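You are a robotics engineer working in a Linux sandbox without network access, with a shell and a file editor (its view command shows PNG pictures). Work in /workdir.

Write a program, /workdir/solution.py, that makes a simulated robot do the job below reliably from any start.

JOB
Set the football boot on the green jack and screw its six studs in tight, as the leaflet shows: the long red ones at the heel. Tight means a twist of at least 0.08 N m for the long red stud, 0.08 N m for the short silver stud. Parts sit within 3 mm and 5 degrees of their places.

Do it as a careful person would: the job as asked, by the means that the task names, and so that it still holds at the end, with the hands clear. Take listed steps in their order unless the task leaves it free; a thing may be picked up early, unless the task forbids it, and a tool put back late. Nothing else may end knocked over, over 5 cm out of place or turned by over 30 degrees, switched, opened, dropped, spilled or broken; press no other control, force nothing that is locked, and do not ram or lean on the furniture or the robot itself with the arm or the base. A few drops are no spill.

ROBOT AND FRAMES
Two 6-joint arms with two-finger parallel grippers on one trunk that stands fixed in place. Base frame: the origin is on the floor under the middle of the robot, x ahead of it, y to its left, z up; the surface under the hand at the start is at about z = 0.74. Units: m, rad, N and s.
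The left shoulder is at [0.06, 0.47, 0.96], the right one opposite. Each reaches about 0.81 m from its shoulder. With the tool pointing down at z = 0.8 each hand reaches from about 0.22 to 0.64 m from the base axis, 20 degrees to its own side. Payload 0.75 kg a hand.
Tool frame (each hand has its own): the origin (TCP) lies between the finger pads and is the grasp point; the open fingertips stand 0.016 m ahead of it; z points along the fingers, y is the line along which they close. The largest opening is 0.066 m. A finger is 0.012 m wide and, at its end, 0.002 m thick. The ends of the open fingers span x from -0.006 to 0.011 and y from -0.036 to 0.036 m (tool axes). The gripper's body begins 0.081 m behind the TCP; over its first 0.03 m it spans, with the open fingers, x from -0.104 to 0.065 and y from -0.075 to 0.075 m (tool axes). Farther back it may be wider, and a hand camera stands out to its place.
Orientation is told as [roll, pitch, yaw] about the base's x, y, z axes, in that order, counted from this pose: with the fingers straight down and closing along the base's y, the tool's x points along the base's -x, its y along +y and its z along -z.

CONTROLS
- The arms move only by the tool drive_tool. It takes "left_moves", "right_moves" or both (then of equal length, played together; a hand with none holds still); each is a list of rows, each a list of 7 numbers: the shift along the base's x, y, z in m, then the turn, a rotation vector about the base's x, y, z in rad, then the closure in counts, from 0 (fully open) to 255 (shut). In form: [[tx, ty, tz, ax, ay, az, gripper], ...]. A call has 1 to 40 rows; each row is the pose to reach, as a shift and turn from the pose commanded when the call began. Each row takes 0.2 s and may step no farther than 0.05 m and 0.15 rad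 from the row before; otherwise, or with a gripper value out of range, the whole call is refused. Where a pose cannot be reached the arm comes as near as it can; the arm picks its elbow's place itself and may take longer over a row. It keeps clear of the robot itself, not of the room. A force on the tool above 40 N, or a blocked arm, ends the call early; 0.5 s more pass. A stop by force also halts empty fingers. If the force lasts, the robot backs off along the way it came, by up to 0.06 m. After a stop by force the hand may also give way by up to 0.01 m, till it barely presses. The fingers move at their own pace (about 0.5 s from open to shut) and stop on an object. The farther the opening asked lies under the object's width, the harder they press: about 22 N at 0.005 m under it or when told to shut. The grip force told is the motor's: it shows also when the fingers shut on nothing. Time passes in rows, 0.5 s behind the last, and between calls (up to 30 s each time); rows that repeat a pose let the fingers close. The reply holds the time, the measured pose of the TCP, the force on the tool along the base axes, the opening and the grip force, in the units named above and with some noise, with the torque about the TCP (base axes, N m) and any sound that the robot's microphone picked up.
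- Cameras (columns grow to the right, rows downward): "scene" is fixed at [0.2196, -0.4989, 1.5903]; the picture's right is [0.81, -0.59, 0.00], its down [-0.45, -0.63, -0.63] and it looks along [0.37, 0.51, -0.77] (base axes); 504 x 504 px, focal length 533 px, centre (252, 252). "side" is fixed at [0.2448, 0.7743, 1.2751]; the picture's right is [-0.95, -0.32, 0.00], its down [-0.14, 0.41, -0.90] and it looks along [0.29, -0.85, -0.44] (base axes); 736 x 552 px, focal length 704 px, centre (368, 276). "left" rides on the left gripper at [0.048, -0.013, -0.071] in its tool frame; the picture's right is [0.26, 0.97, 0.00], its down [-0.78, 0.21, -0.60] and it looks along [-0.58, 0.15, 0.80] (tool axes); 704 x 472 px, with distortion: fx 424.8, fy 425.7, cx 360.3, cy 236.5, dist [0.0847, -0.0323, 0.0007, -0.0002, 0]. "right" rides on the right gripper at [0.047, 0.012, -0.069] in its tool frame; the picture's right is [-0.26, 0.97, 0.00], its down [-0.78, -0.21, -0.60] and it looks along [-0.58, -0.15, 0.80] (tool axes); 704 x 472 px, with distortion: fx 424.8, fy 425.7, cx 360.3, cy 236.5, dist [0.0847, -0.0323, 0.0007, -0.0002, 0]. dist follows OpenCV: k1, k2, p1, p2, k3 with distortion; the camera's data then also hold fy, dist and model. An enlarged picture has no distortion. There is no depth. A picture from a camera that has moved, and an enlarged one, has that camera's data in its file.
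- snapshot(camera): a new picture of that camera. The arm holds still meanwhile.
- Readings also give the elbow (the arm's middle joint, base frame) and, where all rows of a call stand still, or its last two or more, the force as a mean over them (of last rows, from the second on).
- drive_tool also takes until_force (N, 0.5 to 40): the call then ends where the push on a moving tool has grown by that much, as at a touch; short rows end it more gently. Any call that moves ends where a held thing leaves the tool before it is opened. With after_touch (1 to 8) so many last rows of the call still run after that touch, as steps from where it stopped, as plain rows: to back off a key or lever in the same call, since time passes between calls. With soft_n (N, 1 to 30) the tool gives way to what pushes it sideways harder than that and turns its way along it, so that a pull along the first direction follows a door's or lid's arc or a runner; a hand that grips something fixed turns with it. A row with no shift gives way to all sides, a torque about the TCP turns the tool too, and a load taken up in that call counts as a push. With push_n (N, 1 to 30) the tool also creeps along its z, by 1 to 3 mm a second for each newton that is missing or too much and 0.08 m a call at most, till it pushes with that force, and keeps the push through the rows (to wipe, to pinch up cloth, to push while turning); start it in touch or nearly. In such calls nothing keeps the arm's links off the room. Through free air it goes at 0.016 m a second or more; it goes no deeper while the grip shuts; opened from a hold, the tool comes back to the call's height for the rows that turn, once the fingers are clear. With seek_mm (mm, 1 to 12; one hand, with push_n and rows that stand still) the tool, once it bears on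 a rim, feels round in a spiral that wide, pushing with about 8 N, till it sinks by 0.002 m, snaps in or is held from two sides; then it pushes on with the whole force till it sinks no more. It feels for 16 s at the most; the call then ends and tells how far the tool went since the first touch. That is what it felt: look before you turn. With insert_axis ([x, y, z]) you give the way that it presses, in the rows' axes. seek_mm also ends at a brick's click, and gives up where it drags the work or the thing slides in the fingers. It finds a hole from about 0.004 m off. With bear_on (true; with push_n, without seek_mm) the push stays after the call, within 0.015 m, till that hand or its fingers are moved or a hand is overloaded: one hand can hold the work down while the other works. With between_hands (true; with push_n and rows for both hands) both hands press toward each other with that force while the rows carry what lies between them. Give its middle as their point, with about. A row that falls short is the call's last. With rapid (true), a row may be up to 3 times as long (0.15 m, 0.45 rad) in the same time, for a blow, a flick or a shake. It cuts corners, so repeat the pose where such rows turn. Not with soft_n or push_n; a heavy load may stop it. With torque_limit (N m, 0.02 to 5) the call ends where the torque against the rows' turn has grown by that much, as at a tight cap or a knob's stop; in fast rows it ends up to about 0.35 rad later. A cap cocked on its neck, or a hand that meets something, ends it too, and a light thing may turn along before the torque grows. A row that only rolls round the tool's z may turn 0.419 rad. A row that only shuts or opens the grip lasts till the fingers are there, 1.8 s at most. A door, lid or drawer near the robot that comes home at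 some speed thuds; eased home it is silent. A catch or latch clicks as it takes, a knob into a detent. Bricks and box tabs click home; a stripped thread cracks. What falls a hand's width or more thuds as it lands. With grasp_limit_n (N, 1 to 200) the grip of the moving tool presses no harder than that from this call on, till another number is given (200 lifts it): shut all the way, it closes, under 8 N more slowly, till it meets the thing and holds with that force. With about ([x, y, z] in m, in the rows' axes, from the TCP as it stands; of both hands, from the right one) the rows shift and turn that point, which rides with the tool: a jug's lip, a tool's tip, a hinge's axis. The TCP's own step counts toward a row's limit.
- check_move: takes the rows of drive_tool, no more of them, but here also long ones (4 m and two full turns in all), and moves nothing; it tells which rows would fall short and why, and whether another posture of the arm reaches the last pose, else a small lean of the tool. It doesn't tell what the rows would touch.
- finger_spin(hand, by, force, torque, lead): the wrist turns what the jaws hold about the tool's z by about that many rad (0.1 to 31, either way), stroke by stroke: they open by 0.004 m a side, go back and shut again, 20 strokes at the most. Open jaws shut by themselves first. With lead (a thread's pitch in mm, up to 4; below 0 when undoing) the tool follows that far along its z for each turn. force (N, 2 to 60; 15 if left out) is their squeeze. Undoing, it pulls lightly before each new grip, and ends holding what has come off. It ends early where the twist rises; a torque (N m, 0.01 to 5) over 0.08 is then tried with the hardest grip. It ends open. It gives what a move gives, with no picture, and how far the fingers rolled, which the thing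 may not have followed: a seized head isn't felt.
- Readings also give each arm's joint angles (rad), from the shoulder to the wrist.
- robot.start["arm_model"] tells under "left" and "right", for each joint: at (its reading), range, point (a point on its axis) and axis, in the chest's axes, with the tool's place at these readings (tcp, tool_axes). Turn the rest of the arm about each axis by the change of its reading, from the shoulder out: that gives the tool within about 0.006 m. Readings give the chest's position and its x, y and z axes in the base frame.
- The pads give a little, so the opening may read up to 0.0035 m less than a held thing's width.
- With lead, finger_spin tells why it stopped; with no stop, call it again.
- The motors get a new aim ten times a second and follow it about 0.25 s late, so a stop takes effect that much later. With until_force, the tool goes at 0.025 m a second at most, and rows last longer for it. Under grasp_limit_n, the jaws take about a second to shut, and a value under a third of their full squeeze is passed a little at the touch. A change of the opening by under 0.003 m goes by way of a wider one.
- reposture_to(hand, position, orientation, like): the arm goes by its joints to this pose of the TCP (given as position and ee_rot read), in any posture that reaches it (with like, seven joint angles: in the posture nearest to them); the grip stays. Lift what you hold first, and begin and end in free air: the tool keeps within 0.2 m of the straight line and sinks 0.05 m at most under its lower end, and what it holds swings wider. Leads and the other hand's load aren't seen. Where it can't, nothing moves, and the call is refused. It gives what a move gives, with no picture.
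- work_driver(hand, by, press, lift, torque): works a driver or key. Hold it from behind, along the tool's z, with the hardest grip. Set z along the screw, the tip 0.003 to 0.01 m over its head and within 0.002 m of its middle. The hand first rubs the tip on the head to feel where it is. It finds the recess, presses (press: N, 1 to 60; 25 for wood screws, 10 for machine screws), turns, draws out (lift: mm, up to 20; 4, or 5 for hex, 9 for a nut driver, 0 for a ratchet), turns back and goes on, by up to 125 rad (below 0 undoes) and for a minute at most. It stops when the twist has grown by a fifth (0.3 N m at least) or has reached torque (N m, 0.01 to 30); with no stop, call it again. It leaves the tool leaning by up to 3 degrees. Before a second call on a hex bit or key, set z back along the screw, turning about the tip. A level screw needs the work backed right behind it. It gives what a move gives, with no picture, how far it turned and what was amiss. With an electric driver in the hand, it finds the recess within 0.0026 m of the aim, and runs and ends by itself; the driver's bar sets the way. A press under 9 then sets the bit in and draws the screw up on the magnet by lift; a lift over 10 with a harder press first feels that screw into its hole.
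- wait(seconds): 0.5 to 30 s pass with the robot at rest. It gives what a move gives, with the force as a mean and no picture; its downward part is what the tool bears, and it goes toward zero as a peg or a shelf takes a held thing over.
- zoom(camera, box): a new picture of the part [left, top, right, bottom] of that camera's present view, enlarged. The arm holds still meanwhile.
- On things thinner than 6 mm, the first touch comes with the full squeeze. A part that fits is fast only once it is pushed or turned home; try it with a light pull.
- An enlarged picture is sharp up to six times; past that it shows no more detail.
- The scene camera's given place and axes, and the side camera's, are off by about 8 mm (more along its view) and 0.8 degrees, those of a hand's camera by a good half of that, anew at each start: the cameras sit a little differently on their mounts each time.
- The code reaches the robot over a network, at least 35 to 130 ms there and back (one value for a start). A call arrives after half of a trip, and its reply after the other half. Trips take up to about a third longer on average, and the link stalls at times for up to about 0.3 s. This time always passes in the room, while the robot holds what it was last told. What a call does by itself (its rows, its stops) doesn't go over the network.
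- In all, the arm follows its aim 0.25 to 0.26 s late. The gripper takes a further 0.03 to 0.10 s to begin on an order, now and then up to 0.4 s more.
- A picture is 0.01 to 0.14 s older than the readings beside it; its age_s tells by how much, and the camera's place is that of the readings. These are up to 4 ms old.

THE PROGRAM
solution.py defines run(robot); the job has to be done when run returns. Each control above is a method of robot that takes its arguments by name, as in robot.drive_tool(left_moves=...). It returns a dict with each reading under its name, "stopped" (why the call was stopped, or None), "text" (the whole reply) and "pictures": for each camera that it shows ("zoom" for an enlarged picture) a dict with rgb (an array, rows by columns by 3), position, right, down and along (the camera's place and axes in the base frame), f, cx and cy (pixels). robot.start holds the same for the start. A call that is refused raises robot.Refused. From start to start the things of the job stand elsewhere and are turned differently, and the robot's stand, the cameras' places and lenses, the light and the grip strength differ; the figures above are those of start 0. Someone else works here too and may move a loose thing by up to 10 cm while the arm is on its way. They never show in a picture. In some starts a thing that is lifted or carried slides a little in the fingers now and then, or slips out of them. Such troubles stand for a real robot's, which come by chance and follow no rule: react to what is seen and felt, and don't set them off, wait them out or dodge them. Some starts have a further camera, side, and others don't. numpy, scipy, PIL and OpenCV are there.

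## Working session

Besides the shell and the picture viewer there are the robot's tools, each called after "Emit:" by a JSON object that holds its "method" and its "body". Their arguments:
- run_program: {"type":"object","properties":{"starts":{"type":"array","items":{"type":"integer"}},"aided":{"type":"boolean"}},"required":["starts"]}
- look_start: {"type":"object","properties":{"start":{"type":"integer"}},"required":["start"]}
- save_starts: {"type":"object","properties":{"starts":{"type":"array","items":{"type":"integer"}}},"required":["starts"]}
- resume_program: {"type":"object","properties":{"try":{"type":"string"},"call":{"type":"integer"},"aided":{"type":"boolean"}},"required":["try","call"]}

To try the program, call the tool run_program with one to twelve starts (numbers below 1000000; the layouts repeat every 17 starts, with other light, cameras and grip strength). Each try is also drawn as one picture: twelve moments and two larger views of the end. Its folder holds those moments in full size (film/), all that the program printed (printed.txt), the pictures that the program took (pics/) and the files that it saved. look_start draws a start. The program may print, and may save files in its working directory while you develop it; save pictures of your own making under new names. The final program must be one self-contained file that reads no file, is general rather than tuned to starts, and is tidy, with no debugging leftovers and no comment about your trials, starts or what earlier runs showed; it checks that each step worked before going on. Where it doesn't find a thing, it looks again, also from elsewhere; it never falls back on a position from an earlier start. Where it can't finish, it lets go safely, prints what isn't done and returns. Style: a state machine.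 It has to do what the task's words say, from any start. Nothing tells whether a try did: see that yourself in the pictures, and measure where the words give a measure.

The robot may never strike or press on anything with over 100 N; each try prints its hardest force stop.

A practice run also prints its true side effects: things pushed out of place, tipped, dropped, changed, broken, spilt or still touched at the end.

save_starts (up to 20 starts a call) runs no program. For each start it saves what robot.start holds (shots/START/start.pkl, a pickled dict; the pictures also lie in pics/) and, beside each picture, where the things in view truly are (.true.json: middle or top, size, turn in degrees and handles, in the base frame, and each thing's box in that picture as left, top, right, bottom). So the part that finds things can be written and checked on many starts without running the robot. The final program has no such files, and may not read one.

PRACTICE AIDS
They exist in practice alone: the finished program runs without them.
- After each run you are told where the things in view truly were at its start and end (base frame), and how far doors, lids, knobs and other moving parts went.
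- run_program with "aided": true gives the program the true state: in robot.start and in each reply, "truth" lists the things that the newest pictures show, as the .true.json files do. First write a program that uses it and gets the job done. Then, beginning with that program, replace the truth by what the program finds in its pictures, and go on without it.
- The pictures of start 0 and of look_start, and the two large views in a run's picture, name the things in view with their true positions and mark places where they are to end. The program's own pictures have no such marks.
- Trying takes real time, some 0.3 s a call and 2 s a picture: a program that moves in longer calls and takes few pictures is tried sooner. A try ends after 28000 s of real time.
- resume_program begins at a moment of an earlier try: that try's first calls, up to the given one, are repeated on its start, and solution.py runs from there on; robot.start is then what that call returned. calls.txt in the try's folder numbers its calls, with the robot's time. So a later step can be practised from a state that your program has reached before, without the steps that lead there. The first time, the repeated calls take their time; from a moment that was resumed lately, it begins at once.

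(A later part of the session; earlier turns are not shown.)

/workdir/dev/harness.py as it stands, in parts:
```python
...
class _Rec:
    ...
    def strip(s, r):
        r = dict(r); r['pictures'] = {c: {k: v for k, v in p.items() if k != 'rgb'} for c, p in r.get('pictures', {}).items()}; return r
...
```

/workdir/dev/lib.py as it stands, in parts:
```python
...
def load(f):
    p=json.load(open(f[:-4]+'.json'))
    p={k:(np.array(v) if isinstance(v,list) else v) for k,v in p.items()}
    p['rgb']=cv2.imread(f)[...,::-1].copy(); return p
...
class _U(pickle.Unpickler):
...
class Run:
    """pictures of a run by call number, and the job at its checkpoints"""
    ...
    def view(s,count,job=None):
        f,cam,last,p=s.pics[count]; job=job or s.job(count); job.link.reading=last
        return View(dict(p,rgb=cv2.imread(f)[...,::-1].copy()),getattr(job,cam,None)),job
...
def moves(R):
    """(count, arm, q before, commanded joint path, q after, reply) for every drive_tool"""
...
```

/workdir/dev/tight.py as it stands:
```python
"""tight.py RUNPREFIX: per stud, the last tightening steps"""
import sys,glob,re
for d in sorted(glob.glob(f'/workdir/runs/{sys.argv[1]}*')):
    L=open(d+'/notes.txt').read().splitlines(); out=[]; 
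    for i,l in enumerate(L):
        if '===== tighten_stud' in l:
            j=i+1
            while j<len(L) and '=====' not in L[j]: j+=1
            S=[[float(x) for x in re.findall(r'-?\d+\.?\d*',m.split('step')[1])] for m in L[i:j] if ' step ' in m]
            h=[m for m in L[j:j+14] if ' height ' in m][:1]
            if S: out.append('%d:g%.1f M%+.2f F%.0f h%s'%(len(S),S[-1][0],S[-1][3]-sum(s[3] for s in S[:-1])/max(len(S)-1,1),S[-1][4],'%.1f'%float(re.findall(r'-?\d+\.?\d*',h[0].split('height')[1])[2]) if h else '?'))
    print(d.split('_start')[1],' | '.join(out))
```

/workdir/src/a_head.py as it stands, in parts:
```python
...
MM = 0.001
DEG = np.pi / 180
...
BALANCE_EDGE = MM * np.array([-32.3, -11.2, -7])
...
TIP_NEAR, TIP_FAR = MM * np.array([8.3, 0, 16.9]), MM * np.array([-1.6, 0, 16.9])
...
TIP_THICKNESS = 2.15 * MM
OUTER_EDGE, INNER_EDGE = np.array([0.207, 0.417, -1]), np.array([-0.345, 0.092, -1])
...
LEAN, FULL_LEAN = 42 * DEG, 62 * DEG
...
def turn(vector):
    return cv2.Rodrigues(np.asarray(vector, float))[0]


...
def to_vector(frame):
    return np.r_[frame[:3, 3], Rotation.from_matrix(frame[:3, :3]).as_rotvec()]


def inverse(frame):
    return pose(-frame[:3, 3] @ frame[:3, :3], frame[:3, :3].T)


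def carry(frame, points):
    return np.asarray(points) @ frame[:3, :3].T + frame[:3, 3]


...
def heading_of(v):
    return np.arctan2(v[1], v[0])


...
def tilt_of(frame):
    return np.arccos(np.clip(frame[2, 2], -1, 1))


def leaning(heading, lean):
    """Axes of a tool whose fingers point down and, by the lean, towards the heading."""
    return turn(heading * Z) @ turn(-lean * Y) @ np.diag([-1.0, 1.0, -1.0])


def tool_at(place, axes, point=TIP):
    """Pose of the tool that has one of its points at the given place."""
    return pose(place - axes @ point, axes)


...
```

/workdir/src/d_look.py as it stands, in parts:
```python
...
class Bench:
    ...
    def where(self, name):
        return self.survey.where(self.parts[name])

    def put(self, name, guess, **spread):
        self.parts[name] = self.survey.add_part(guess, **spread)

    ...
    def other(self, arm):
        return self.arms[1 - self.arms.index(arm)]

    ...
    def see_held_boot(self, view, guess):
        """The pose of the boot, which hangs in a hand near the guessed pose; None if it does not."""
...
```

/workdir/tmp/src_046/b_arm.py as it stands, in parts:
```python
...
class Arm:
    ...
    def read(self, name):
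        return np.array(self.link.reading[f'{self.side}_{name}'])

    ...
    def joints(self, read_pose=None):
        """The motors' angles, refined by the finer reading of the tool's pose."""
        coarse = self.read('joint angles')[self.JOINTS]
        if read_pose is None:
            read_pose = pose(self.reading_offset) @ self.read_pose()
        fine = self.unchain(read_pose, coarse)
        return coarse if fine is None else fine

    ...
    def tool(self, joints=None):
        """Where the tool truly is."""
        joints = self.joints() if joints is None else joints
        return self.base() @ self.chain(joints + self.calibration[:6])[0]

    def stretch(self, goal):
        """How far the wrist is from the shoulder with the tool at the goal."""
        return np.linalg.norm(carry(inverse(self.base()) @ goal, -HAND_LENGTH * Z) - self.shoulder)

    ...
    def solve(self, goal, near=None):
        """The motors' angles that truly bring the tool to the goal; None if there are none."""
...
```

View /workdir/tmp/b.png

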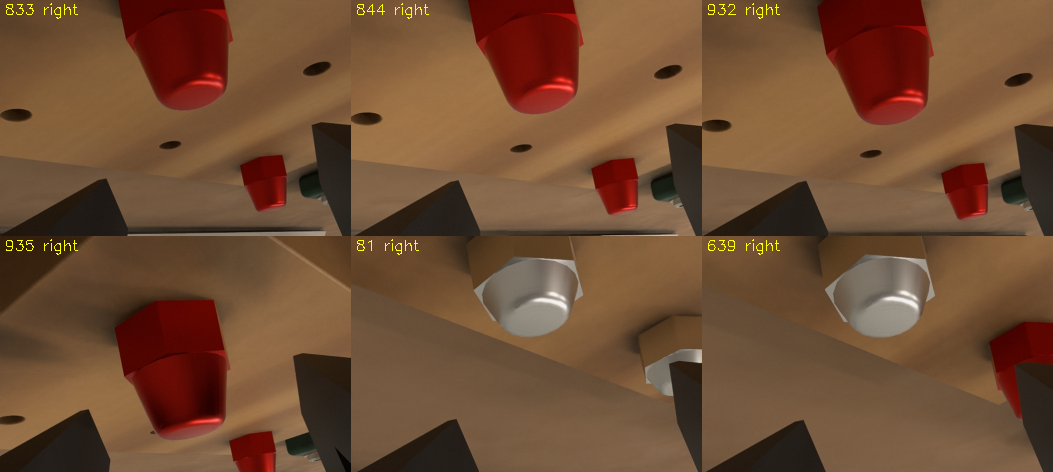

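View /workdir/tmp/a.png

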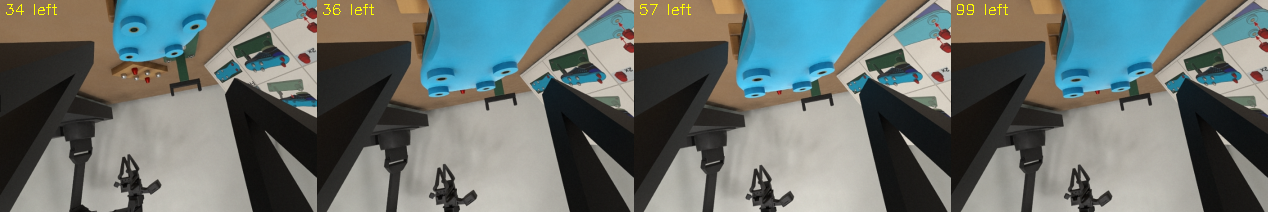

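```bash
cd /workdir && python dev/tight.py 047 | cut -c1-170 | head -80; grep -h "^[0-9]* [0-9]*s tip" runs/047_*/notes.txt | python -c "
import sys,re,numpy as np
A=np.array([[float(x) for x in re.findall(r'-?\d+\.?\d*(?:e[-+]\d+)?',l.split('tip')[1])] for l in sys.stdin]); np.set_printoptions(precision=1,suppress=True); print(len(A)); print(np.percentile(A[:,3:],[0,1,10,50,90,99,100],axis=0))"
```

```text
1005 15:g16.0 M+0.25 F25 h-0.0 | 15:g16.0 M+0.16 F25 h-0.0 | 15:g16.2 M+0.20 F25 h0.0 | 19:g16.0 M+0.20 F25 h0.4 | 15:g16.0 M+0.26 F25 h-0.0 | 11:g16.2 M+0.20 F25 h-0.0
110 19:g15.8 M+0.34 F32 h0.0 | 19:g15.8 M+0.30 F32 h0.0 | 19:g16.0 M+0.34 F32 h0.0 | 15:g15.8 M+0.28 F32 h0.0 | 15:g15.8 M+0.28 F32 h0.0 | 15:g15.8 M+0.25 F32 h0.0
123460 15:g15.8 M+0.30 F32 h0.0 | 15:g15.8 M+0.31 F33 h-0.1 | 15:g15.8 M+0.34 F34 h0.0 | 15:g15.6 M+0.18 F33 h-0.7 | 3:g15.8 M+0.29 F32 h-0.0 | 19:g15.8 M+0.32 F33 h-0.0 
20013 
315 15:g16.0 M+0.23 F29 h-0.0 | 19:g15.8 M+0.30 F29 h0.0 | 19:g15.8 M+0.29 F29 h0.1 | 19:g16.0 M+0.24 F29 h0.0 | 15:g16.0 M+0.22 F29 h0.0 | 15:g15.8 M+0.19 F29 h0.1
4331 15:g16.1 M+0.19 F26 h0.1 | 15:g16.1 M+0.23 F26 h0.0 | 11:g16.1 M+0.16 F26 h0.0 | 11:g16.1 M+0.16 F26 h0.1 | 15:g16.1 M+0.19 F26 h0.0 | 15:g16.1 M+0.23 F26 h0.1
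61 15:g15.8 M+0.31 F33 h0.1 | 15:g15.8 M+0.27 F33 h-0.0 | 15:g15.8 M+0.33 F33 h-0.3 | 15:g15.8 M+0.35 F33 h-0.1 | 15:g15.8 M+0.35 F33 h0.0 | 15:g15.8 M+0.35 F32 h0.0
63 15:g16.1 M+0.19 F28 h0.0 | 15:g15.8 M+0.30 F28 h-0.2 | 11:g16.3 M+0.22 F28 h0.1 | 19:g15.8 M+0.13 F28 h-0.0 | 15:g16.1 M+0.28 F28 h0.0 | 15:g16.1 M+0.20 F28 h0.0
65 15:g15.8 M+0.26 F33 h0.0 | 11:g15.8 M+0.28 F33 h-0.0 | 15:g15.8 M+0.35 F33 h-0.3 | 15:g15.8 M+0.33 F33 h-0.1 | 11:g15.8 M+0.32 F34 h0.0 | 15:g15.8 M+0.32 F33 h-0.0
69 15:g16.2 M+0.29 F33 h0.1 | 15:g15.8 M+0.21 F33 h0.0 | 15:g15.8 M+0.36 F33 h0.1 | 15:g15.8 M+0.32 F33 h0.0 | 12:g15.8 M+0.36 F33 h0.0 | 15:g15.8 M+0.31 F33 h0.0
75 15:g16.1 M+0.31 F33 h0.1 | 15:g15.9 M+0.26 F33 h0.1 | 15:g15.6 M+0.32 F33 h-0.3 | 15:g15.6 M+0.35 F32 h0.0 | 15:g15.9 M+0.27 F33 h0.0 | 19:g15.9 M+0.31 F33 h0.0
777766 19:g15.6 M+0.28 F32 h0.1 | 15:g16.0 M+0.28 F32 h0.0 | 16:g16.0 M+0.38 F32 h-0.6 | 4:g15.6 M+0.25 F32 h-0.4 | 15:g15.6 M+0.35 F31 h-0.0 | 15:g16.0 M+0.30 F32 h0.0 |
165
[[-2.1 -3.4  2.6 -1.5  2.7]
 [-1.4 -2.6  3.  -1.3  3.3]
 [-0.3 -0.4  3.4 -0.7  4.1]
 [-0.  -0.   4.8 -0.1  5.1]
 [ 0.4  0.7  6.2  0.7  6.5]
 [ 1.2  1.2  8.   1.4  8.4]
 [ 2.   1.8  8.8  1.9  8.7]]
```

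```bash
cd /workdir && grep -E "boot in jack|SETBACK" runs/047_start110/notes.txt | head -22| sed -E 's/ +/ /g' | cut -c1-150; grep -B8 "SETBACK the stud is not seen over" runs/047_start110/notes.txt | sed -E 's/ +/ /g' | cut -c1-150;  grep -B70 "SETBACK the stud does not go into" runs/047_start65/notes.txt | grep -E " tip |face" | sed -E 's/ +/ /g' | cut -c1-150; for s in 123460 777766; do grep -B4 -A7 "SETBACK the stud does not show down" runs/047_start$s/notes.txt | grep -E "height|roll" | sed -E 's/ +/ /g' | cut -c1-120; done
```

```text
45 81s boot in jack [ 11.09 -11.9 217.42 107.61 29.03 -30.73] hole-pin [ 5.49 0.26 33.1 ] tip in boot [ -6.42 -11.59 -21.88]
47 84s boot in jack [ 1.95 -9.13 196.29 89.43 41.5 2.61] hole-pin [-2.47 0.83 13.27] tip in boot [ -6.32 -11.51 -21.59]
52 90s boot in jack [ 3.85 -8.93 189.82 88.78 49.56 -3.81] hole-pin [-1.97 0.98 6.9 ] tip in boot [ -6.25 -11.72 -21.94]
54 92s boot in jack [ 3.79 -8.93 189.78 93.43 42.77 4.24] hole-pin [-0.66 1.49 6.47] tip in boot [ -6.18 -11.88 -22.27]
56 99s boot in jack [ 2.65 -10.09 180.75 60.98 53.29 25.45] hole-pin [-1.23 -3.4 -0.16] tip in boot [ -6.17 -11.93 -22.29]
58 105s boot in jack [ 3.97 -5.3 174.41 -18.83 72.59 64.18] hole-pin [ 1.53 -7.39 -0.13] tip in boot [ -6.24 -11.3 -22.22]
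58 105s SETBACK the pin does not enter the last
61 107s boot in jack [ 4.27 -5.29 175.04 -17.22 69.27 64.81] hole-pin [ 2.23 -7.2 0.34] tip in boot [ -6.58 -11.3 -22.78]
66 116s boot in jack [ 7.6 -1.43 183.06 22.99 91.7 5.44] hole-pin [-1.94 1.05 5.43] tip in boot [ -6.29 -11.4 -22.32]
68 118s boot in jack [ 9.48 -0.91 184.74 22.8 86.52 -4.46] hole-pin [-0.3 1.59 7.12] tip in boot [ -6.33 -11.31 -22.54]
70 124s boot in jack [ 7.96 -2.63 173.4 -34.54 107.2 33.13] hole-pin [-0.66 -6.45 0.57] tip in boot [ -6.33 -11.48 -22.6 ]
70 124s SETBACK the pin does not enter the last
73 127s boot in jack [ 8.15 -2.55 173.25 -35.97 104.86 34.34] hole-pin [-0.11 -6.52 0.52] tip in boot [ -6.6 -11.52 -22.59]
78 134s boot in jack [ 9.21 0.5 182.68 2.13 114.52 4.17] hole-pin [-2.8 0.71 6.99] tip in boot [ -6.37 -11.44 -22.14]
81 138s boot in jack [ 10.57 0.69 183.13 7.87 100.43 6.33] hole-pin [0.22 1.51 6.8 ] tip in boot [ -6.44 -11.6 -22.62]
83 144s boot in jack [ 8.7 -1.06 177.28 14.74 123.53 25.2 ] hole-pin [-2.64 0.39 0.58] tip in boot [ -6.4 -11.39 -22.42]
85 150s boot in jack [ 8.78 -0.62 178.49 26.53 144.99 30.26] hole-pin [-4.54 2.07 1.11] tip in boot [ -6.43 -11.45 -22.61]
85 150s SETBACK the pin does not enter the last
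88 152s boot in jack [ 8.72 -1.1 178.59 27.67 147.95 30.73] hole-pin [-4.89 1.7 1.15] tip in boot [ -6.31 -11.11 -22.6 ]
93 160s boot in jack [ 7.28 -7.48 187.56 72.25 82.94 20.5 ] hole-pin [-0.31 0.45 6.01] tip in boot [ -6.05 -11.26 -22.12]
95 167s boot in jack [ 9.35 -8.15 177.08 80.88 100.62 30.79] hole-pin [ 0.57 0.7 -4.98] tip in boot [ -6.33 -11.44 -22.44]
97 172s boot in jack [ 6. -8.61 167.71 89.36 93.5 52.74] hole-pin [ -0.34 1.18 -15.12] tip in boot [ -5.86 -11.42 -21.97]
142 268s socket 0.49 [0. 0.16]
142 268s socket 0.54 [0.16 0.24]
142 268s stud [0.2 0.36] [ 0. -1. 0. 1. -0.17 0.1 ]
142 268s tip [ 1.74 -0.97 8.03] tilt [-0.2 -0.06] in hand [ 5.25 -0.16 4.97]
143 272s arrived [-0.47 -0.2 0.44] allowance [-0.42 1.02 0.79]
146 275s socket 0.28 [-0.8 -0.16]
146 275s socket 0.31 [-3.57 -0.16]
146 275s stud [0.12 0.37] [ 0. -3. 0. 2. 0.28 -0.11]
146 275s SETBACK the stud is not seen over its socket
813 1883s face right red 1 heading 50 lean 50 stroke 60
827 1920s tip [ 1.01 -0.7 10.59] tilt [ 0.09 -1.18] in hand [ 5.72 -0.32 4.01]
834 1938s tip [ 4.06 -3.44 -0.37] tilt [-0.25 -0.98] in hand [ 5.65 -0.42 4.22]
841 1958s tip [ 4.02 -2.47 0.47] tilt [-0.19 -1.71] in hand [ 5.9 -0.43 4.35]
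848 1980s tip [ 2.93 -0.37 2.3 ] tilt [ 0.11 -1.82] in hand [ 5.78 -0.1 4.11]
855 2004s tip [1.12 0.45 2.2 ] tilt [-0.03 -2.67] in hand [ 6. -0.1 4.22]
859 2014s tip [0.56 0.29 1.39] tilt [ 0.98 -1.79] in hand [ 6.06 -0.06 4.13]
863 2024s tip [0.58 1.19 2.72] tilt [-0.45 -3.43] in hand [ 6.07 -0.34 4.17]
867 2033s tip [0.56 0.44 1.81] tilt [ 0.07 -2.17] in hand [ 5.82 -0.14 4.14]
871 2043s tip [0.71 1.25 2.09] tilt [ 0.06 -2.6 ] in hand [ 6.05 -0.07 4.02]
769 1796s height [-0.66 0.4 -0.65] expected 0.00 off [-2.34 -6.61]
774 1809s roll -3.5 score 0.33 [17 19 25 31 32 27 21 20 18 18 14 11 12 12 9]
774 1809s SETBACK the boot has rolled on the jack
611 1406s height [ 0.26 -0.15 -0.61] expected 0.00 off [-1.77 -1.94]
616 1420s roll -5.0 score 0.27 [19 25 27 24 24 23 22 18 17 14 10 10 11 9 7]
616 1420s SETBACK the boot has rolled on the jack
```

```bash
cd /workdir && awk '$1>=820 && $1<=905' runs/047_start65/notes.txt | grep -E "arrived| tip |=====" | sed -E 's/ +/ /g' | cut -c1-90; cat > tmp/q.py <<'EOF'
exec(open('/workdir/dev/lib.py').read())
R=Run('047_start65')
for c,a,q0,qc,q1,r in moves(R):
    if 828<=c<=870 and a.side=='right': print(c,(q1*1000).round(0),((qc[-1]-q1)*1000).round(1),r['right_ft_force'],'%.3f'%a.stretch(a.tool(q1)))
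EOF
python tmp/q.py
```

```text
820 1904s arrived [-1.46 2.01 0.57] allowance [-2.45 1.99 -0.93]
821 1908s arrived [-1.11 -0.61 -4.25] allowance [-3.01 1.68 -3.05]
822 1911s arrived [-1.88 1.5 0.2 ] allowance [-3.95 2.43 -2.95]
823 1914s arrived [-1.79 1.76 0.68] allowance [-4.84 3.31 -2.61]
824 1917s arrived [-1.87 1.55 -0.88] allowance [-5.78 4.09 -3.05]
825 1920s arrived [-0.87 0.37 -2.52] allowance [-6.21 4.27 -4.31]
825 1920s ===== set_stud
827 1920s tip [ 1.01 -0.7 10.59] tilt [ 0.09 -1.18] in hand [ 5.72 -0.32 4.01]
828 1924s arrived [-2.36 2.71 0.43] allowance [-8.1 6.44 -3.97]
829 1928s arrived [-3.64 2.57 -1.53] allowance [-9.92 7.72 -4.73]
830 1931s arrived [-3.38 2.2 -1.01] allowance [-11.61 8.82 -5.23]
831 1934s arrived [-3.46 2.34 -0.72] allowance [-13.34 9.99 -5.6 ]
834 1938s tip [ 4.06 -3.44 -0.37] tilt [-0.25 -0.98] in hand [ 5.65 -0.42 4.22]
835 1943s arrived [-3.42 3.17 0.42] allowance [-16.07 12.52 -5.26]
836 1946s arrived [-3.36 2.87 -0.76] allowance [-17.75 13.96 -5.64]
837 1950s arrived [-3.29 2.29 -1.53] allowance [-19.4 15.1 -6.41]
838 1954s arrived [-3.92 2.67 -1.46] allowance [-21.36 16.44 -7.14]
841 1958s tip [ 4.02 -2.47 0.47] tilt [-0.19 -1.71] in hand [ 5.9 -0.43 4.35]
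842 1963s arrived [-3.6 3.64 1.55] allowance [-24.24 19.35 -5.89]
843 1967s arrived [-3.99 3.13 -0.64] allowance [-26.23 20.92 -6.21]
844 1971s arrived [-4.22 3.09 -1.09] allowance [-28.34 22.46 -6.76]
845 1976s arrived [-3.1 1.94 -1.59] allowance [-29.89 23.43 -7.55]
848 1980s tip [ 2.93 -0.37 2.3 ] tilt [ 0.11 -1.82] in hand [ 5.78 -0.1 4.11]
849 1985s arrived [-2.24 1.13 -1.63] allowance [-31.68 24.34 -8.86]
850 1990s arrived [-1.67 0.4 -1.93] allowance [-32.52 24.54 -9.83]
851 1994s arrived [-1.53 0.11 -1.73] allowance [-33.28 24.59 -10.69]
852 1999s arrived [-0.62 0.17 -1.05] allowance [-33.59 24.68 -11.22]
855 2004s tip [1.12 0.45 2.2 ] tilt [-0.03 -2.67] in hand [ 6. -0.1 4.22]
856 2009s arrived [-0.55 0.27 0.1 ] allowance [-34.03 24.89 -11.14]
859 2014s tip [0.56 0.29 1.39] tilt [ 0.98 -1.79] in hand [ 6.06 -0.06 4.13]
860 2019s arrived [-0.51 0.09 -0.93] allowance [-34.44 24.96 -11.89]
863 2024s tip [0.58 1.19 2.72] tilt [-0.45 -3.43] in hand [ 6.07 -0.34 4.17]
864 2029s arrived [-0.41 0.56 0.84] allowance [-34.76 25.41 -11.22]
867 2033s tip [0.56 0.44 1.81] tilt [ 0.07 -2.17] in hand [ 5.82 -0.14 4.14]
868 2039s arrived [-0.01 0.32 -0.39] allowance [-34.77 25.67 -11.53]
871 2043s tip [0.71 1.25 2.09] tilt [ 0.06 -2.6 ] in hand [ 6.05 -0.07 4.02]
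871 2043s ===== recover_stud
875 2058s ===== inspect_boot
878 2068s ===== carry_stud
883 2086s arrived [ 34.42 -24.98 11.31] allowance [-7.24 5.69 -2.48]
884 2090s arrived [ 6.53 -5.44 1.58] allowance [-3.97 2.97 -1.69]
885 2093s arrived [ 2.11 -1.55 1.38] allowance [-2.92 2.19 -1. ]
886 2097s arrived [ 2.33 -2.6 0.85] allowance [-1.75 0.89 -0.58]
887 2100s arrived [ 0.42 -0.06 0.83] allowance [-1.54 0.86 -0.17]
887 2100s ===== set_stud
889 2100s tip [-0.41 0.35 6.39] tilt [-0.52 -0.76] in hand [5.73 0.11 4.05]
890 2104s arrived [ 1.6 -0.38 -0.99] allowance [-0.27 0.56 -0.96]
891 2106s arrived [-0.49 -0.1 0.34] allowance [-0.51 0.51 -0.79]
894 2110s tip [-0.08 -0.22 -0.8 ] tilt [0.52 0.43] in hand [6.17 0.13 3.85]
896 2116s ===== leave_stud
899 2126s ===== begin_step
899 2126s ===== come_round_stud
903 2136s arrived [1.04 0.54 0.29] allowance [-0.28 0.43 -0.68]
904 2139s arrived [-0.05 -0.57 1.93] allowance [-0.31 0.15 0.29]
905 2142s arrived [-0.22 -0.64 0.21] allowance [-0.41 -0.17 0.39]
828 [843. 867. 901.  14. 507.   8.] [ 20.7  -7.5 -13.7 -20.6   0.8  13.8] [-8.6, -11.7, 1.3] 0.568
829 [846. 865. 903. -10. 499.  31.] [ 23.1  -3.7 -19.9  -4.3  11.8   0.9] [-7.9, -13.2, 1.9] 0.568
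830 [846. 867. 898.  -9. 503.  38.] [ 26.7  -6.6 -12.   -4.    3.9  -5.2] [-7.6, -12.8, 1.7] 0.569
831 [846. 867. 901.  -8. 501.  32.] [ 30.4  -6.9 -11.1 -10.7   4.2   6. ] [-3.5, -8.1, 2.9] 0.568
832 [846. 866. 919. -18. 480.  45.] [ 33.8  -0.8 -18.6  -5.4   9.4  -0.4] [-4.8, -9.9, 2.9] 0.566
835 [847. 864. 908. -19. 497.  41.] [ 33.   -6.4 -13.9  -5.2   5.2   4.7] [-8.2, -12.0, 1.6] 0.568
836 [848. 863. 908. -27. 496.  61.] [ 38.2  -4.5 -15.9  -8.5   7.3  -0.9] [-7.0, -12.3, 1.8] 0.568
837 [850. 864. 904. -36. 498.  70.] [ 40.1  -4.7 -11.9  -5.5   4.3  -2.1] [-6.1, -13.2, 3.0] 0.568
838 [851. 865. 902. -51. 500.  86.] [ 42.3  -5.8  -7.2   4.1   0.1 -10.3] [-3.3, -11.5, 2.9] 0.568
839 [851. 863. 924. -53. 468. 102.] [ 46.4   1.3 -18.4  -1.5  15.8 -17.3] [-3.7, -10.7, 4.9] 0.566
842 [852. 863. 914. -58. 490.  88.] [ 46.1  -4.6 -17.    3.3   8.5  -4.2] [-1.2, -8.9, 3.2] 0.567
843 [853. 862. 911. -66. 491.  97.] [ 52.   -2.6 -19.7   0.4  12.9   2.3] [-5.6, -13.4, 3.5] 0.567
844 [854. 863. 908. -76. 493. 114.] [ 55.6  -3.  -16.2   2.3   9.7  -5.9] [-4.5, -14.1, 2.3] 0.568
845 [856. 862. 908. -78. 493. 120.] [ 57.7  -2.4 -14.2  -2.5   8.2  -2.2] [-4.2, -14.3, 4.0] 0.568
846 [857. 868. 909. -77. 481. 139.] [ 60.5  -2.   -4.9 -10.4   3.6 -12.9] [-3.7, -13.6, 4.6] 0.567
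849 [859. 861. 913. -88. 486. 128.] [ 57.9  -0.7 -16.7   2.7  12.5  -4.1] [-1.3, -10.4, 3.7] 0.567
850 [859. 862. 908. -85. 490. 135.] [60.7 -2.6 -6.7 -6.9  3.1 -3.8] [-1.7, -12.0, 4.4] 0.568
851 [861. 862. 911. -92. 486. 154.] [ 61.   -2.9  -4.8  -2.5   3.6 -18.7] [-3.1, -14.5, 5.1] 0.567
852 [861. 859. 919. -87. 480. 152.] [ 62.   -1.2  -7.5  -9.4   5.2 -14. ] [-3.7, -13.0, 4.5] 0.566
853 [861. 858. 933. -96. 454. 173.] [ 61.9   6.  -13.2  -3.   16.1 -32.4] [-1.9, -12.7, 6.6] 0.565
856 [861. 860. 922. -91. 477. 153.] [ 62.   -1.5  -9.5  -6.2   8.  -13.8] [-4.1, -14.1, 5.0] 0.566
857 [861. 860. 929. -88. 462. 166.] [ 63.3   3.5  -9.1 -12.6   9.1 -23.2] [-3.5, -13.1, 5.7] 0.565
860 [ 862.  850.  947. -103.  443.  169.] [ 61.8  -1.2  -7.1  -1.2   6.  -23.3] [-3.0, -12.1, 5.2] 0.563
861 [862. 851. 953. -94. 427. 175.] [ 62.6   3.8  -3.9 -13.2   6.6 -24.8] [-1.6, -12.3, 7.2] 0.563
864 [862. 860. 923. -92. 476. 148.] [63.5 -2.1 -7.8 -9.1  5.8 -4.5] [-1.9, -11.6, 3.9] 0.566
865 [862. 861. 926. -97. 467. 168.] [ 63.8   3.2  -6.4  -7.2   4.8 -21.5] [-2.2, -12.0, 6.0] 0.566
868 [862. 857. 927. -92. 474. 147.] [ 63.7   0.7 -12.3  -9.8   9.5  -2.5] [-2.7, -11.4, 4.2] 0.566
869 [862. 862. 926. -92. 460. 169.] [ 64.    3.   -6.2 -11.7  10.5 -22. ] [-2.7, -13.4, 5.8] 0.566
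```

```bash
cd /workdir && ls runs/047_start65/film; cat > tmp/q.py <<'EOF'
exec(open('/workdir/dev/lib.py').read())
def note(*a): pass
# relative pose of watcher in worker's frame at each set_stud
for d in ['047_start65','047_start63','046_start5']:
    R=Run(d); print(d)
    for c in R.cps:
        if c[1]=='set_stud':
            j=_U(io.BytesIO(zlib.decompress(c[2]))).load()[0]; a=j.arm; w=j.bench.other(a); T=a.tool(); W=w.tool()
            print(c[0],a.side,j.target,'head %.0f %.0f'%(heading_of(T[:3,2])/DEG,heading_of(W[:3,2])/DEG),'lean %.0f %.0f'%(np.arccos(-T[2,2])/DEG,np.arccos(-W[2,2])/DEG),(W-T)[:3,3]*1000,(w.joints()*1000).round())
EOF
python tmp/q.py; cat > tmp/q2.py <<'EOF'
exec(open('/workdir/dev/lib.py').read())
R=Run('047_start65')
for n,k,r in R.log[1:]:
    if r.get('count',0) in (817,818,819,820,825,832,839,846,853,861,869) and 'left_position' in r: print(r['count'],np.array(r['left_position'])*1000,r['left_ft_force'],r['left_moment'])
EOF
python tmp/q2.py
```

```text
00_0s.png
01_77s.png
02_136s.png
03_277s.png
04_541s.png
05_746s.png
06_1023s.png
07_1265s.png
08_1728s.png
09_2362s.png
10_2621s.png
11_3001s.png
047_start65
92 right 2 head 69 -16 lean 42 48 [-74.84  38.     1.07] [ 967.  745. 1079. -755.  749. 1059.]
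268 right 3 head 72 -13 lean 42 48 [-77.89  35.45   2.92] [1065.  668. 1217. -858.  810. 1267.]
441 right 4 head 66 -20 lean 42 48 [-74.89  40.84   1.87] [1006.  890.  805. -668.  837.  931.]
632 right 5 head 69 -10 lean 42 53 [-76.68  28.77  10.44] [1144.  882.  837. -902. 1003. 1278.]
825 right 1 head 50 -19 lean 51 48 [-68.62  47.15  -1.95] [  866.   342.  1788. -1029.   444.  1299.]
887 right 1 head 50 -50 lean 50 48 [-39.14  74.05   4.44] [  577.   323.  1812.   871.   293. -1097.]
916 left 0 head -8 77 lean 42 48 [ -4.52 -92.36   5.38] [  577.   873.   830.   678.   922. -1013.]
1092 right 1 head 50 -27 lean 50 48 [-65.31  53.63   4.63] [ 807.  305. 1833. -927.  307. 1089.]
047_start63
96 right 2 head 69 -16 lean 42 48 [-83.74  43.32   4.03] [ 980.  699. 1154. -778.  718. 1148.]
279 right 3 head 71 -13 lean 42 48 [-83.6   41.44   5.74] [1079.  636. 1269. -870.  790. 1338.]
469 right 4 head 66 -12 lean 42 48 [-112.9    44.03   13.62] [1092.  835.  869. -757.  951. 1172.]
645 right 5 head 69 -17 lean 42 48 [-82.68  45.43   5.05] [1108.  755. 1050. -789.  831. 1205.]
826 right 1 head 50 -27 lean 48 48 [-69.76  61.43   4.22] [ 814.  268. 1891. -981.  271. 1191.]
862 left 0 head -8 77 lean 42 48 [  1.56 -90.4    5.81] [  586.   871.   836.   661.   884. -1075.]
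1043 right 1 head 50 -27 lean 48 48 [-70.54  60.28   7.88] [ 815.  267. 1888. -990.  273. 1203.]
046_start5
98 right 2 head 63 -23 lean 62 48 [-79.7   57.69   7.62] [ 762.  621. 1293. -529.  517.  767.]
310 right 4 head 60 -25 lean 54 48 [-77.1   56.44   7.11] [ 812.  727. 1093. -454.  595.  676.]
503 right 5 head 69 -1 lean 44 53 [-92.83  17.41  11.91] [1045.  869.  851. -835. 1070. 1321.]
680 right 3 head 49 -36 lean 46 48 [-65.59  69.71   5.18] [ 714.  469. 1556. -174.  298.  261.]
710 left 0 head -2 68 lean 52 53 [ -37.83 -132.62   22.93] [ 569.  833.  878.  749.  760. -991.]
739 right 3 head 49 -36 lean 46 48 [-64.83  70.39   5.89] [ 714.  470. 1553. -178.  302.  265.]
778 left 1 head -3 74 lean 52 48 [ -26.2  -138.17   16.9 ] [  578.   793.   927.   711.   868. -1029.]
808 right 3 head 65 -20 lean 52 49 [-81.95  48.53  11.03] [ 858.  523. 1456. -742.  544. 1064.]
817 [430.1 115.5 998.5] [-2.1, 2.8, 0.6] [0.09, 0.08, 0.17]
818 [464.1 103.5 933.1] [-4.0, 4.7, 1.0] [0.11, 0.06, 0.21]
819 [464.4 103.2 933.4] [-3.9, 4.3, 2.0] [0.08, 0.04, 0.18]
820 [464.7 103.2 933.3] [-2.4, 3.6, 1.1] [0.05, 0.03, 0.08]
825 [466.6 105.4 930.7] [-2.3, 3.9, -1.8] [-0.02, -0.14, -0.24]
832 [465.3 104.  929.4] [-3.2, 3.1, -0.6] [0.03, -0.09, -0.14]
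839 [466.6 106.8 927.2] [-3.0, 4.4, -3.1] [0.05, -0.25, -0.32]
846 [465.3 105.7 926. ] [-4.2, 4.7, -3.7] [0.05, -0.3, -0.41]
853 [463.5 104.8 924.3] [-4.0, 4.0, -5.5] [0.13, -0.4, -0.41]
861 [462.8 104.2 923.3] [-4.1, 4.1, -5.6] [0.14, -0.43, -0.42]
869 [463.6 105.2 923.1] [-3.5, 2.7, -5.3] [0.09, -0.4, -0.44]
```

```bash
cd /workdir && cat > tmp/q.py <<'EOF'
exec(open('/workdir/dev/lib.py').read())
from scipy.spatial import cKDTree
import re
def note(*a): pass
def cloud(gap,body=0.06):
    P=[]
    for s in np.linspace(0,0.098,15):
        a=TIP_NEAR+TIP_THICKNESS*Y+s*OUTER_EDGE; b=TIP_FAR+s*INNER_EDGE
        for x in np.linspace(b[0],a[0],6):
            for y in np.linspace(0,a[1],5):
                for side in (1,-1): P.append([x,side*(y+gap/2),a[2]])
    return np.array(P)
rows=[]
for d in sorted(glob.glob('/workdir/runs/04[67]_*')):
    d=os.path.basename(d); R=Run(d); L={r['count']:r for n,k,r in R.log[1:] if 'left_position' in r}
    for i,c in enumerate(R.cps):
        if c[1]=='set_stud':
            j=_U(io.BytesIO(zlib.decompress(c[2]))).load()[0]; a=j.arm; w=j.bench.other(a); T=a.tool(); W=w.tool()
            c0=R.cps[i-1][0]+3; c1=R.cps[i+1][0]-2
            P=np.array([L[k][w.side+'_position'] for k in range(c0,c1+1) if k in L])
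            dist=cKDTree(carry(T,cloud(0.015))).query(carry(W,cloud(0.066)))[0].min()
            rows.append((dist*1000,d[9:],c[0],a.side,j.target,abs(heading_of(T[:3,2])-heading_of(W[:3,2]))/DEG,np.linalg.norm((W-T)[:3,3])*1000,np.linalg.norm(P[-1]-P[0])*1000,c1-c0))
rows.sort()
for r in rows[:22]+rows[22::12]: print('%.0f %s %d %s %d ang %.0f d %.0f moved %.1f n %d'%r)
A=[]
for d in sorted(glob.glob('/workdir/runs/04[467]_*')):
    a=np.array([[float(x) for x in l.split('allowance')[1].strip(' []\n').split()] for l in open(d+'/notes.txt') if 'allowance' in l] or [[0,0,0]])
    A.append(np.linalg.norm(a,axis=1).max())
print(np.sort(A).round(1))
EOF
python tmp/q.py
```

```text
25 49 280 right 3 ang 70 d 86 moved 1.4 n 9
25 65 825 right 1 ang 69 d 83 moved 10.2 n 51
25 123460 841 right 1 ang 70 d 86 moved 2.0 n 11
26 1005 827 right 1 ang 69 d 85 moved 2.5 n 11
27 55 290 right 3 ang 71 d 85 moved 3.4 n 11
29 37 285 right 3 ang 70 d 87 moved 1.2 n 8
30 34 805 right 1 ang 78 d 80 moved 2.1 n 11
31 34 1014 right 1 ang 77 d 80 moved 2.3 n 12
32 65 632 right 5 ang 78 d 83 moved 0.8 n 8
32 55 855 right 1 ang 77 d 83 moved 1.9 n 9
33 49 648 right 5 ang 79 d 86 moved 0.7 n 8
33 55 1066 right 1 ang 77 d 86 moved 2.0 n 11
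33 53 288 right 3 ang 70 d 96 moved 1.9 n 8
33 49 1030 right 1 ang 77 d 86 moved 1.8 n 8
34 5 503 right 5 ang 70 d 95 moved 1.5 n 8
34 55 671 right 5 ang 78 d 86 moved 1.6 n 11
35 65 1092 right 1 ang 77 d 85 moved 1.8 n 10
35 37 656 right 5 ang 78 d 88 moved 1.1 n 9
35 49 825 right 1 ang 77 d 87 moved 2.8 n 10
35 777766 1076 right 1 ang 77 d 86 moved 2.3 n 8
35 50 1063 right 1 ang 78 d 84 moved 2.4 n 9
35 1005 1033 right 1 ang 77 d 84 moved 2.6 n 11
35 43 677 right 5 ang 78 d 88 moved 1.0 n 8
38 43 1060 right 1 ang 77 d 88 moved 1.4 n 8
40 49 457 right 4 ang 85 d 88 moved 1.0 n 8
42 63 1043 right 1 ang 77 d 93 moved 3.0 n 11
44 53 848 right 1 ang 78 d 96 moved 1.6 n 9
45 75 469 right 4 ang 86 d 87 moved 2.2 n 12
45 1005 450 right 4 ang 85 d 88 moved 0.9 n 8
46 777766 897 left 0 ang 85 d 88 moved 1.0 n 9
47 110 713 right 5 ang 84 d 90 moved 1.5 n 8
49 65 916 left 0 ang 85 d 93 moved 2.1 n 10
52 69 859 left 0 ang 85 d 96 moved 1.3 n 9
56 53 875 left 0 ang 85 d 99 moved 1.6 n 8
[ 0.   1.   1.2  1.9  2.3  2.4  2.4  2.5  2.6  2.8  2.8  2.8  2.8  2.9  3.   3.   3.   3.2  3.2  3.3  3.4  3.6  3.6  3.6  3.6  3.7  3.7  4.   4.4  4.5  4.5  4.5  4.6 44.7]
```

```bash
cd /workdir; cat > tmp/q.py <<'EOF'
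exec(open('/workdir/dev/lib.py').read())
R=Run('047_start20013')
for c in (57,59,61,63,74,76,78,80):
    job=R.job(63); v,job=R.view(c,job)
    b=job.bench.see_held_boot(v,job.bench.where('boot'))
    if b is not None: print(c,b[:3,3]*1000,b[:3,2],tilt_of(b)/DEG, to_vector(inverse(R.job(43).bench.where('boot'))@b)*1000); B=b
    else: print(c,None)
job.bench.put('boot',B)
for sideways in np.arange(8,40,4)*DEG:
    axes = turn(sideways * Y)
    grasp = tool_at(BALANCE_EDGE + axes @ (MM * np.array([30.7, 0, -7])), axes @ leaning(90 * DEG, LEAN))
    print(sideways/DEG,job.left.stretch(B@grasp),job.left.solve(B@grasp))
EOF
python tmp/q.py
```

```text
held boot 6 misfit 0.59
57 [561.44 278.18 873.15] [0.08 0.07 0.99] 6.180437309618208 [ -14.1    18.46    3.1    28.92 -104.08 -202.84]
held boot 5 misfit 0.48
59 [561.47 278.06 872.88] [0.08 0.07 0.99] 6.14471162539449 [ -14.05   18.58    2.83   30.16 -103.1  -203.5 ]
held boot 6 misfit 0.46
61 [561.49 278.32 872.76] [0.08 0.07 0.99] 6.01709012551928 [ -14.22   18.38    2.71   29.1  -101.08 -203.28]
held boot 6 misfit 0.65
63 [561.42 278.1  872.68] [0.08 0.07 0.99] 5.9771901577733555 [ -14.04   18.52    2.63   28.56 -100.5  -202.69]
held boot 6 misfit 0.27
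74 [561.17 278.3  872.91] [0.08 0.07 0.99] 6.055183843850575 [ -13.94   18.22    2.86   29.03 -101.79 -202.41]
held boot 6 misfit 0.31
76 [561.5  278.41 873.2 ] [0.08 0.07 0.99] 6.1528609442423 [ -14.28   18.31    3.15   28.85 -103.6  -202.37]
held boot 6 misfit 0.56
78 [561.53 277.99 872.8 ] [0.08 0.07 0.99] 6.020616308200511 [ -14.06   18.67    2.75   28.9  -101.2  -203.27]
held boot 6 misfit 1.00
80 [561.36 278.18 872.79] [0.08 0.07 0.99] 5.9572322313331885 [ -14.03   18.42    2.74   28.91 -100.04 -202.98]
8.0 0.440243040116936 [ 0.11  0.51  1.71  1.05  0.77 -1.79]
12.0 0.4306522777112747 [ 0.12  0.5   1.75  1.1   0.7  -1.88]
16.0 0.42127643660069924 [ 0.13  0.48  1.8   1.17  0.63 -1.99]
20.0 0.4121773939881422 [ 0.15  0.47  1.84  1.26  0.56 -2.12]
24.0 0.4034196763048858 [ 0.16  0.46  1.88  1.38  0.51 -2.27]
28.0 0.3950700295292597 [ 0.17  0.46  1.92  1.53  0.46 -2.46]
32.0 0.38719680344355545 [ 0.19  0.45  1.95  1.72  0.42 -2.68]
36.0 0.379869122429877 [ 0.2   0.46  1.98  1.94  0.41 -2.93]
```

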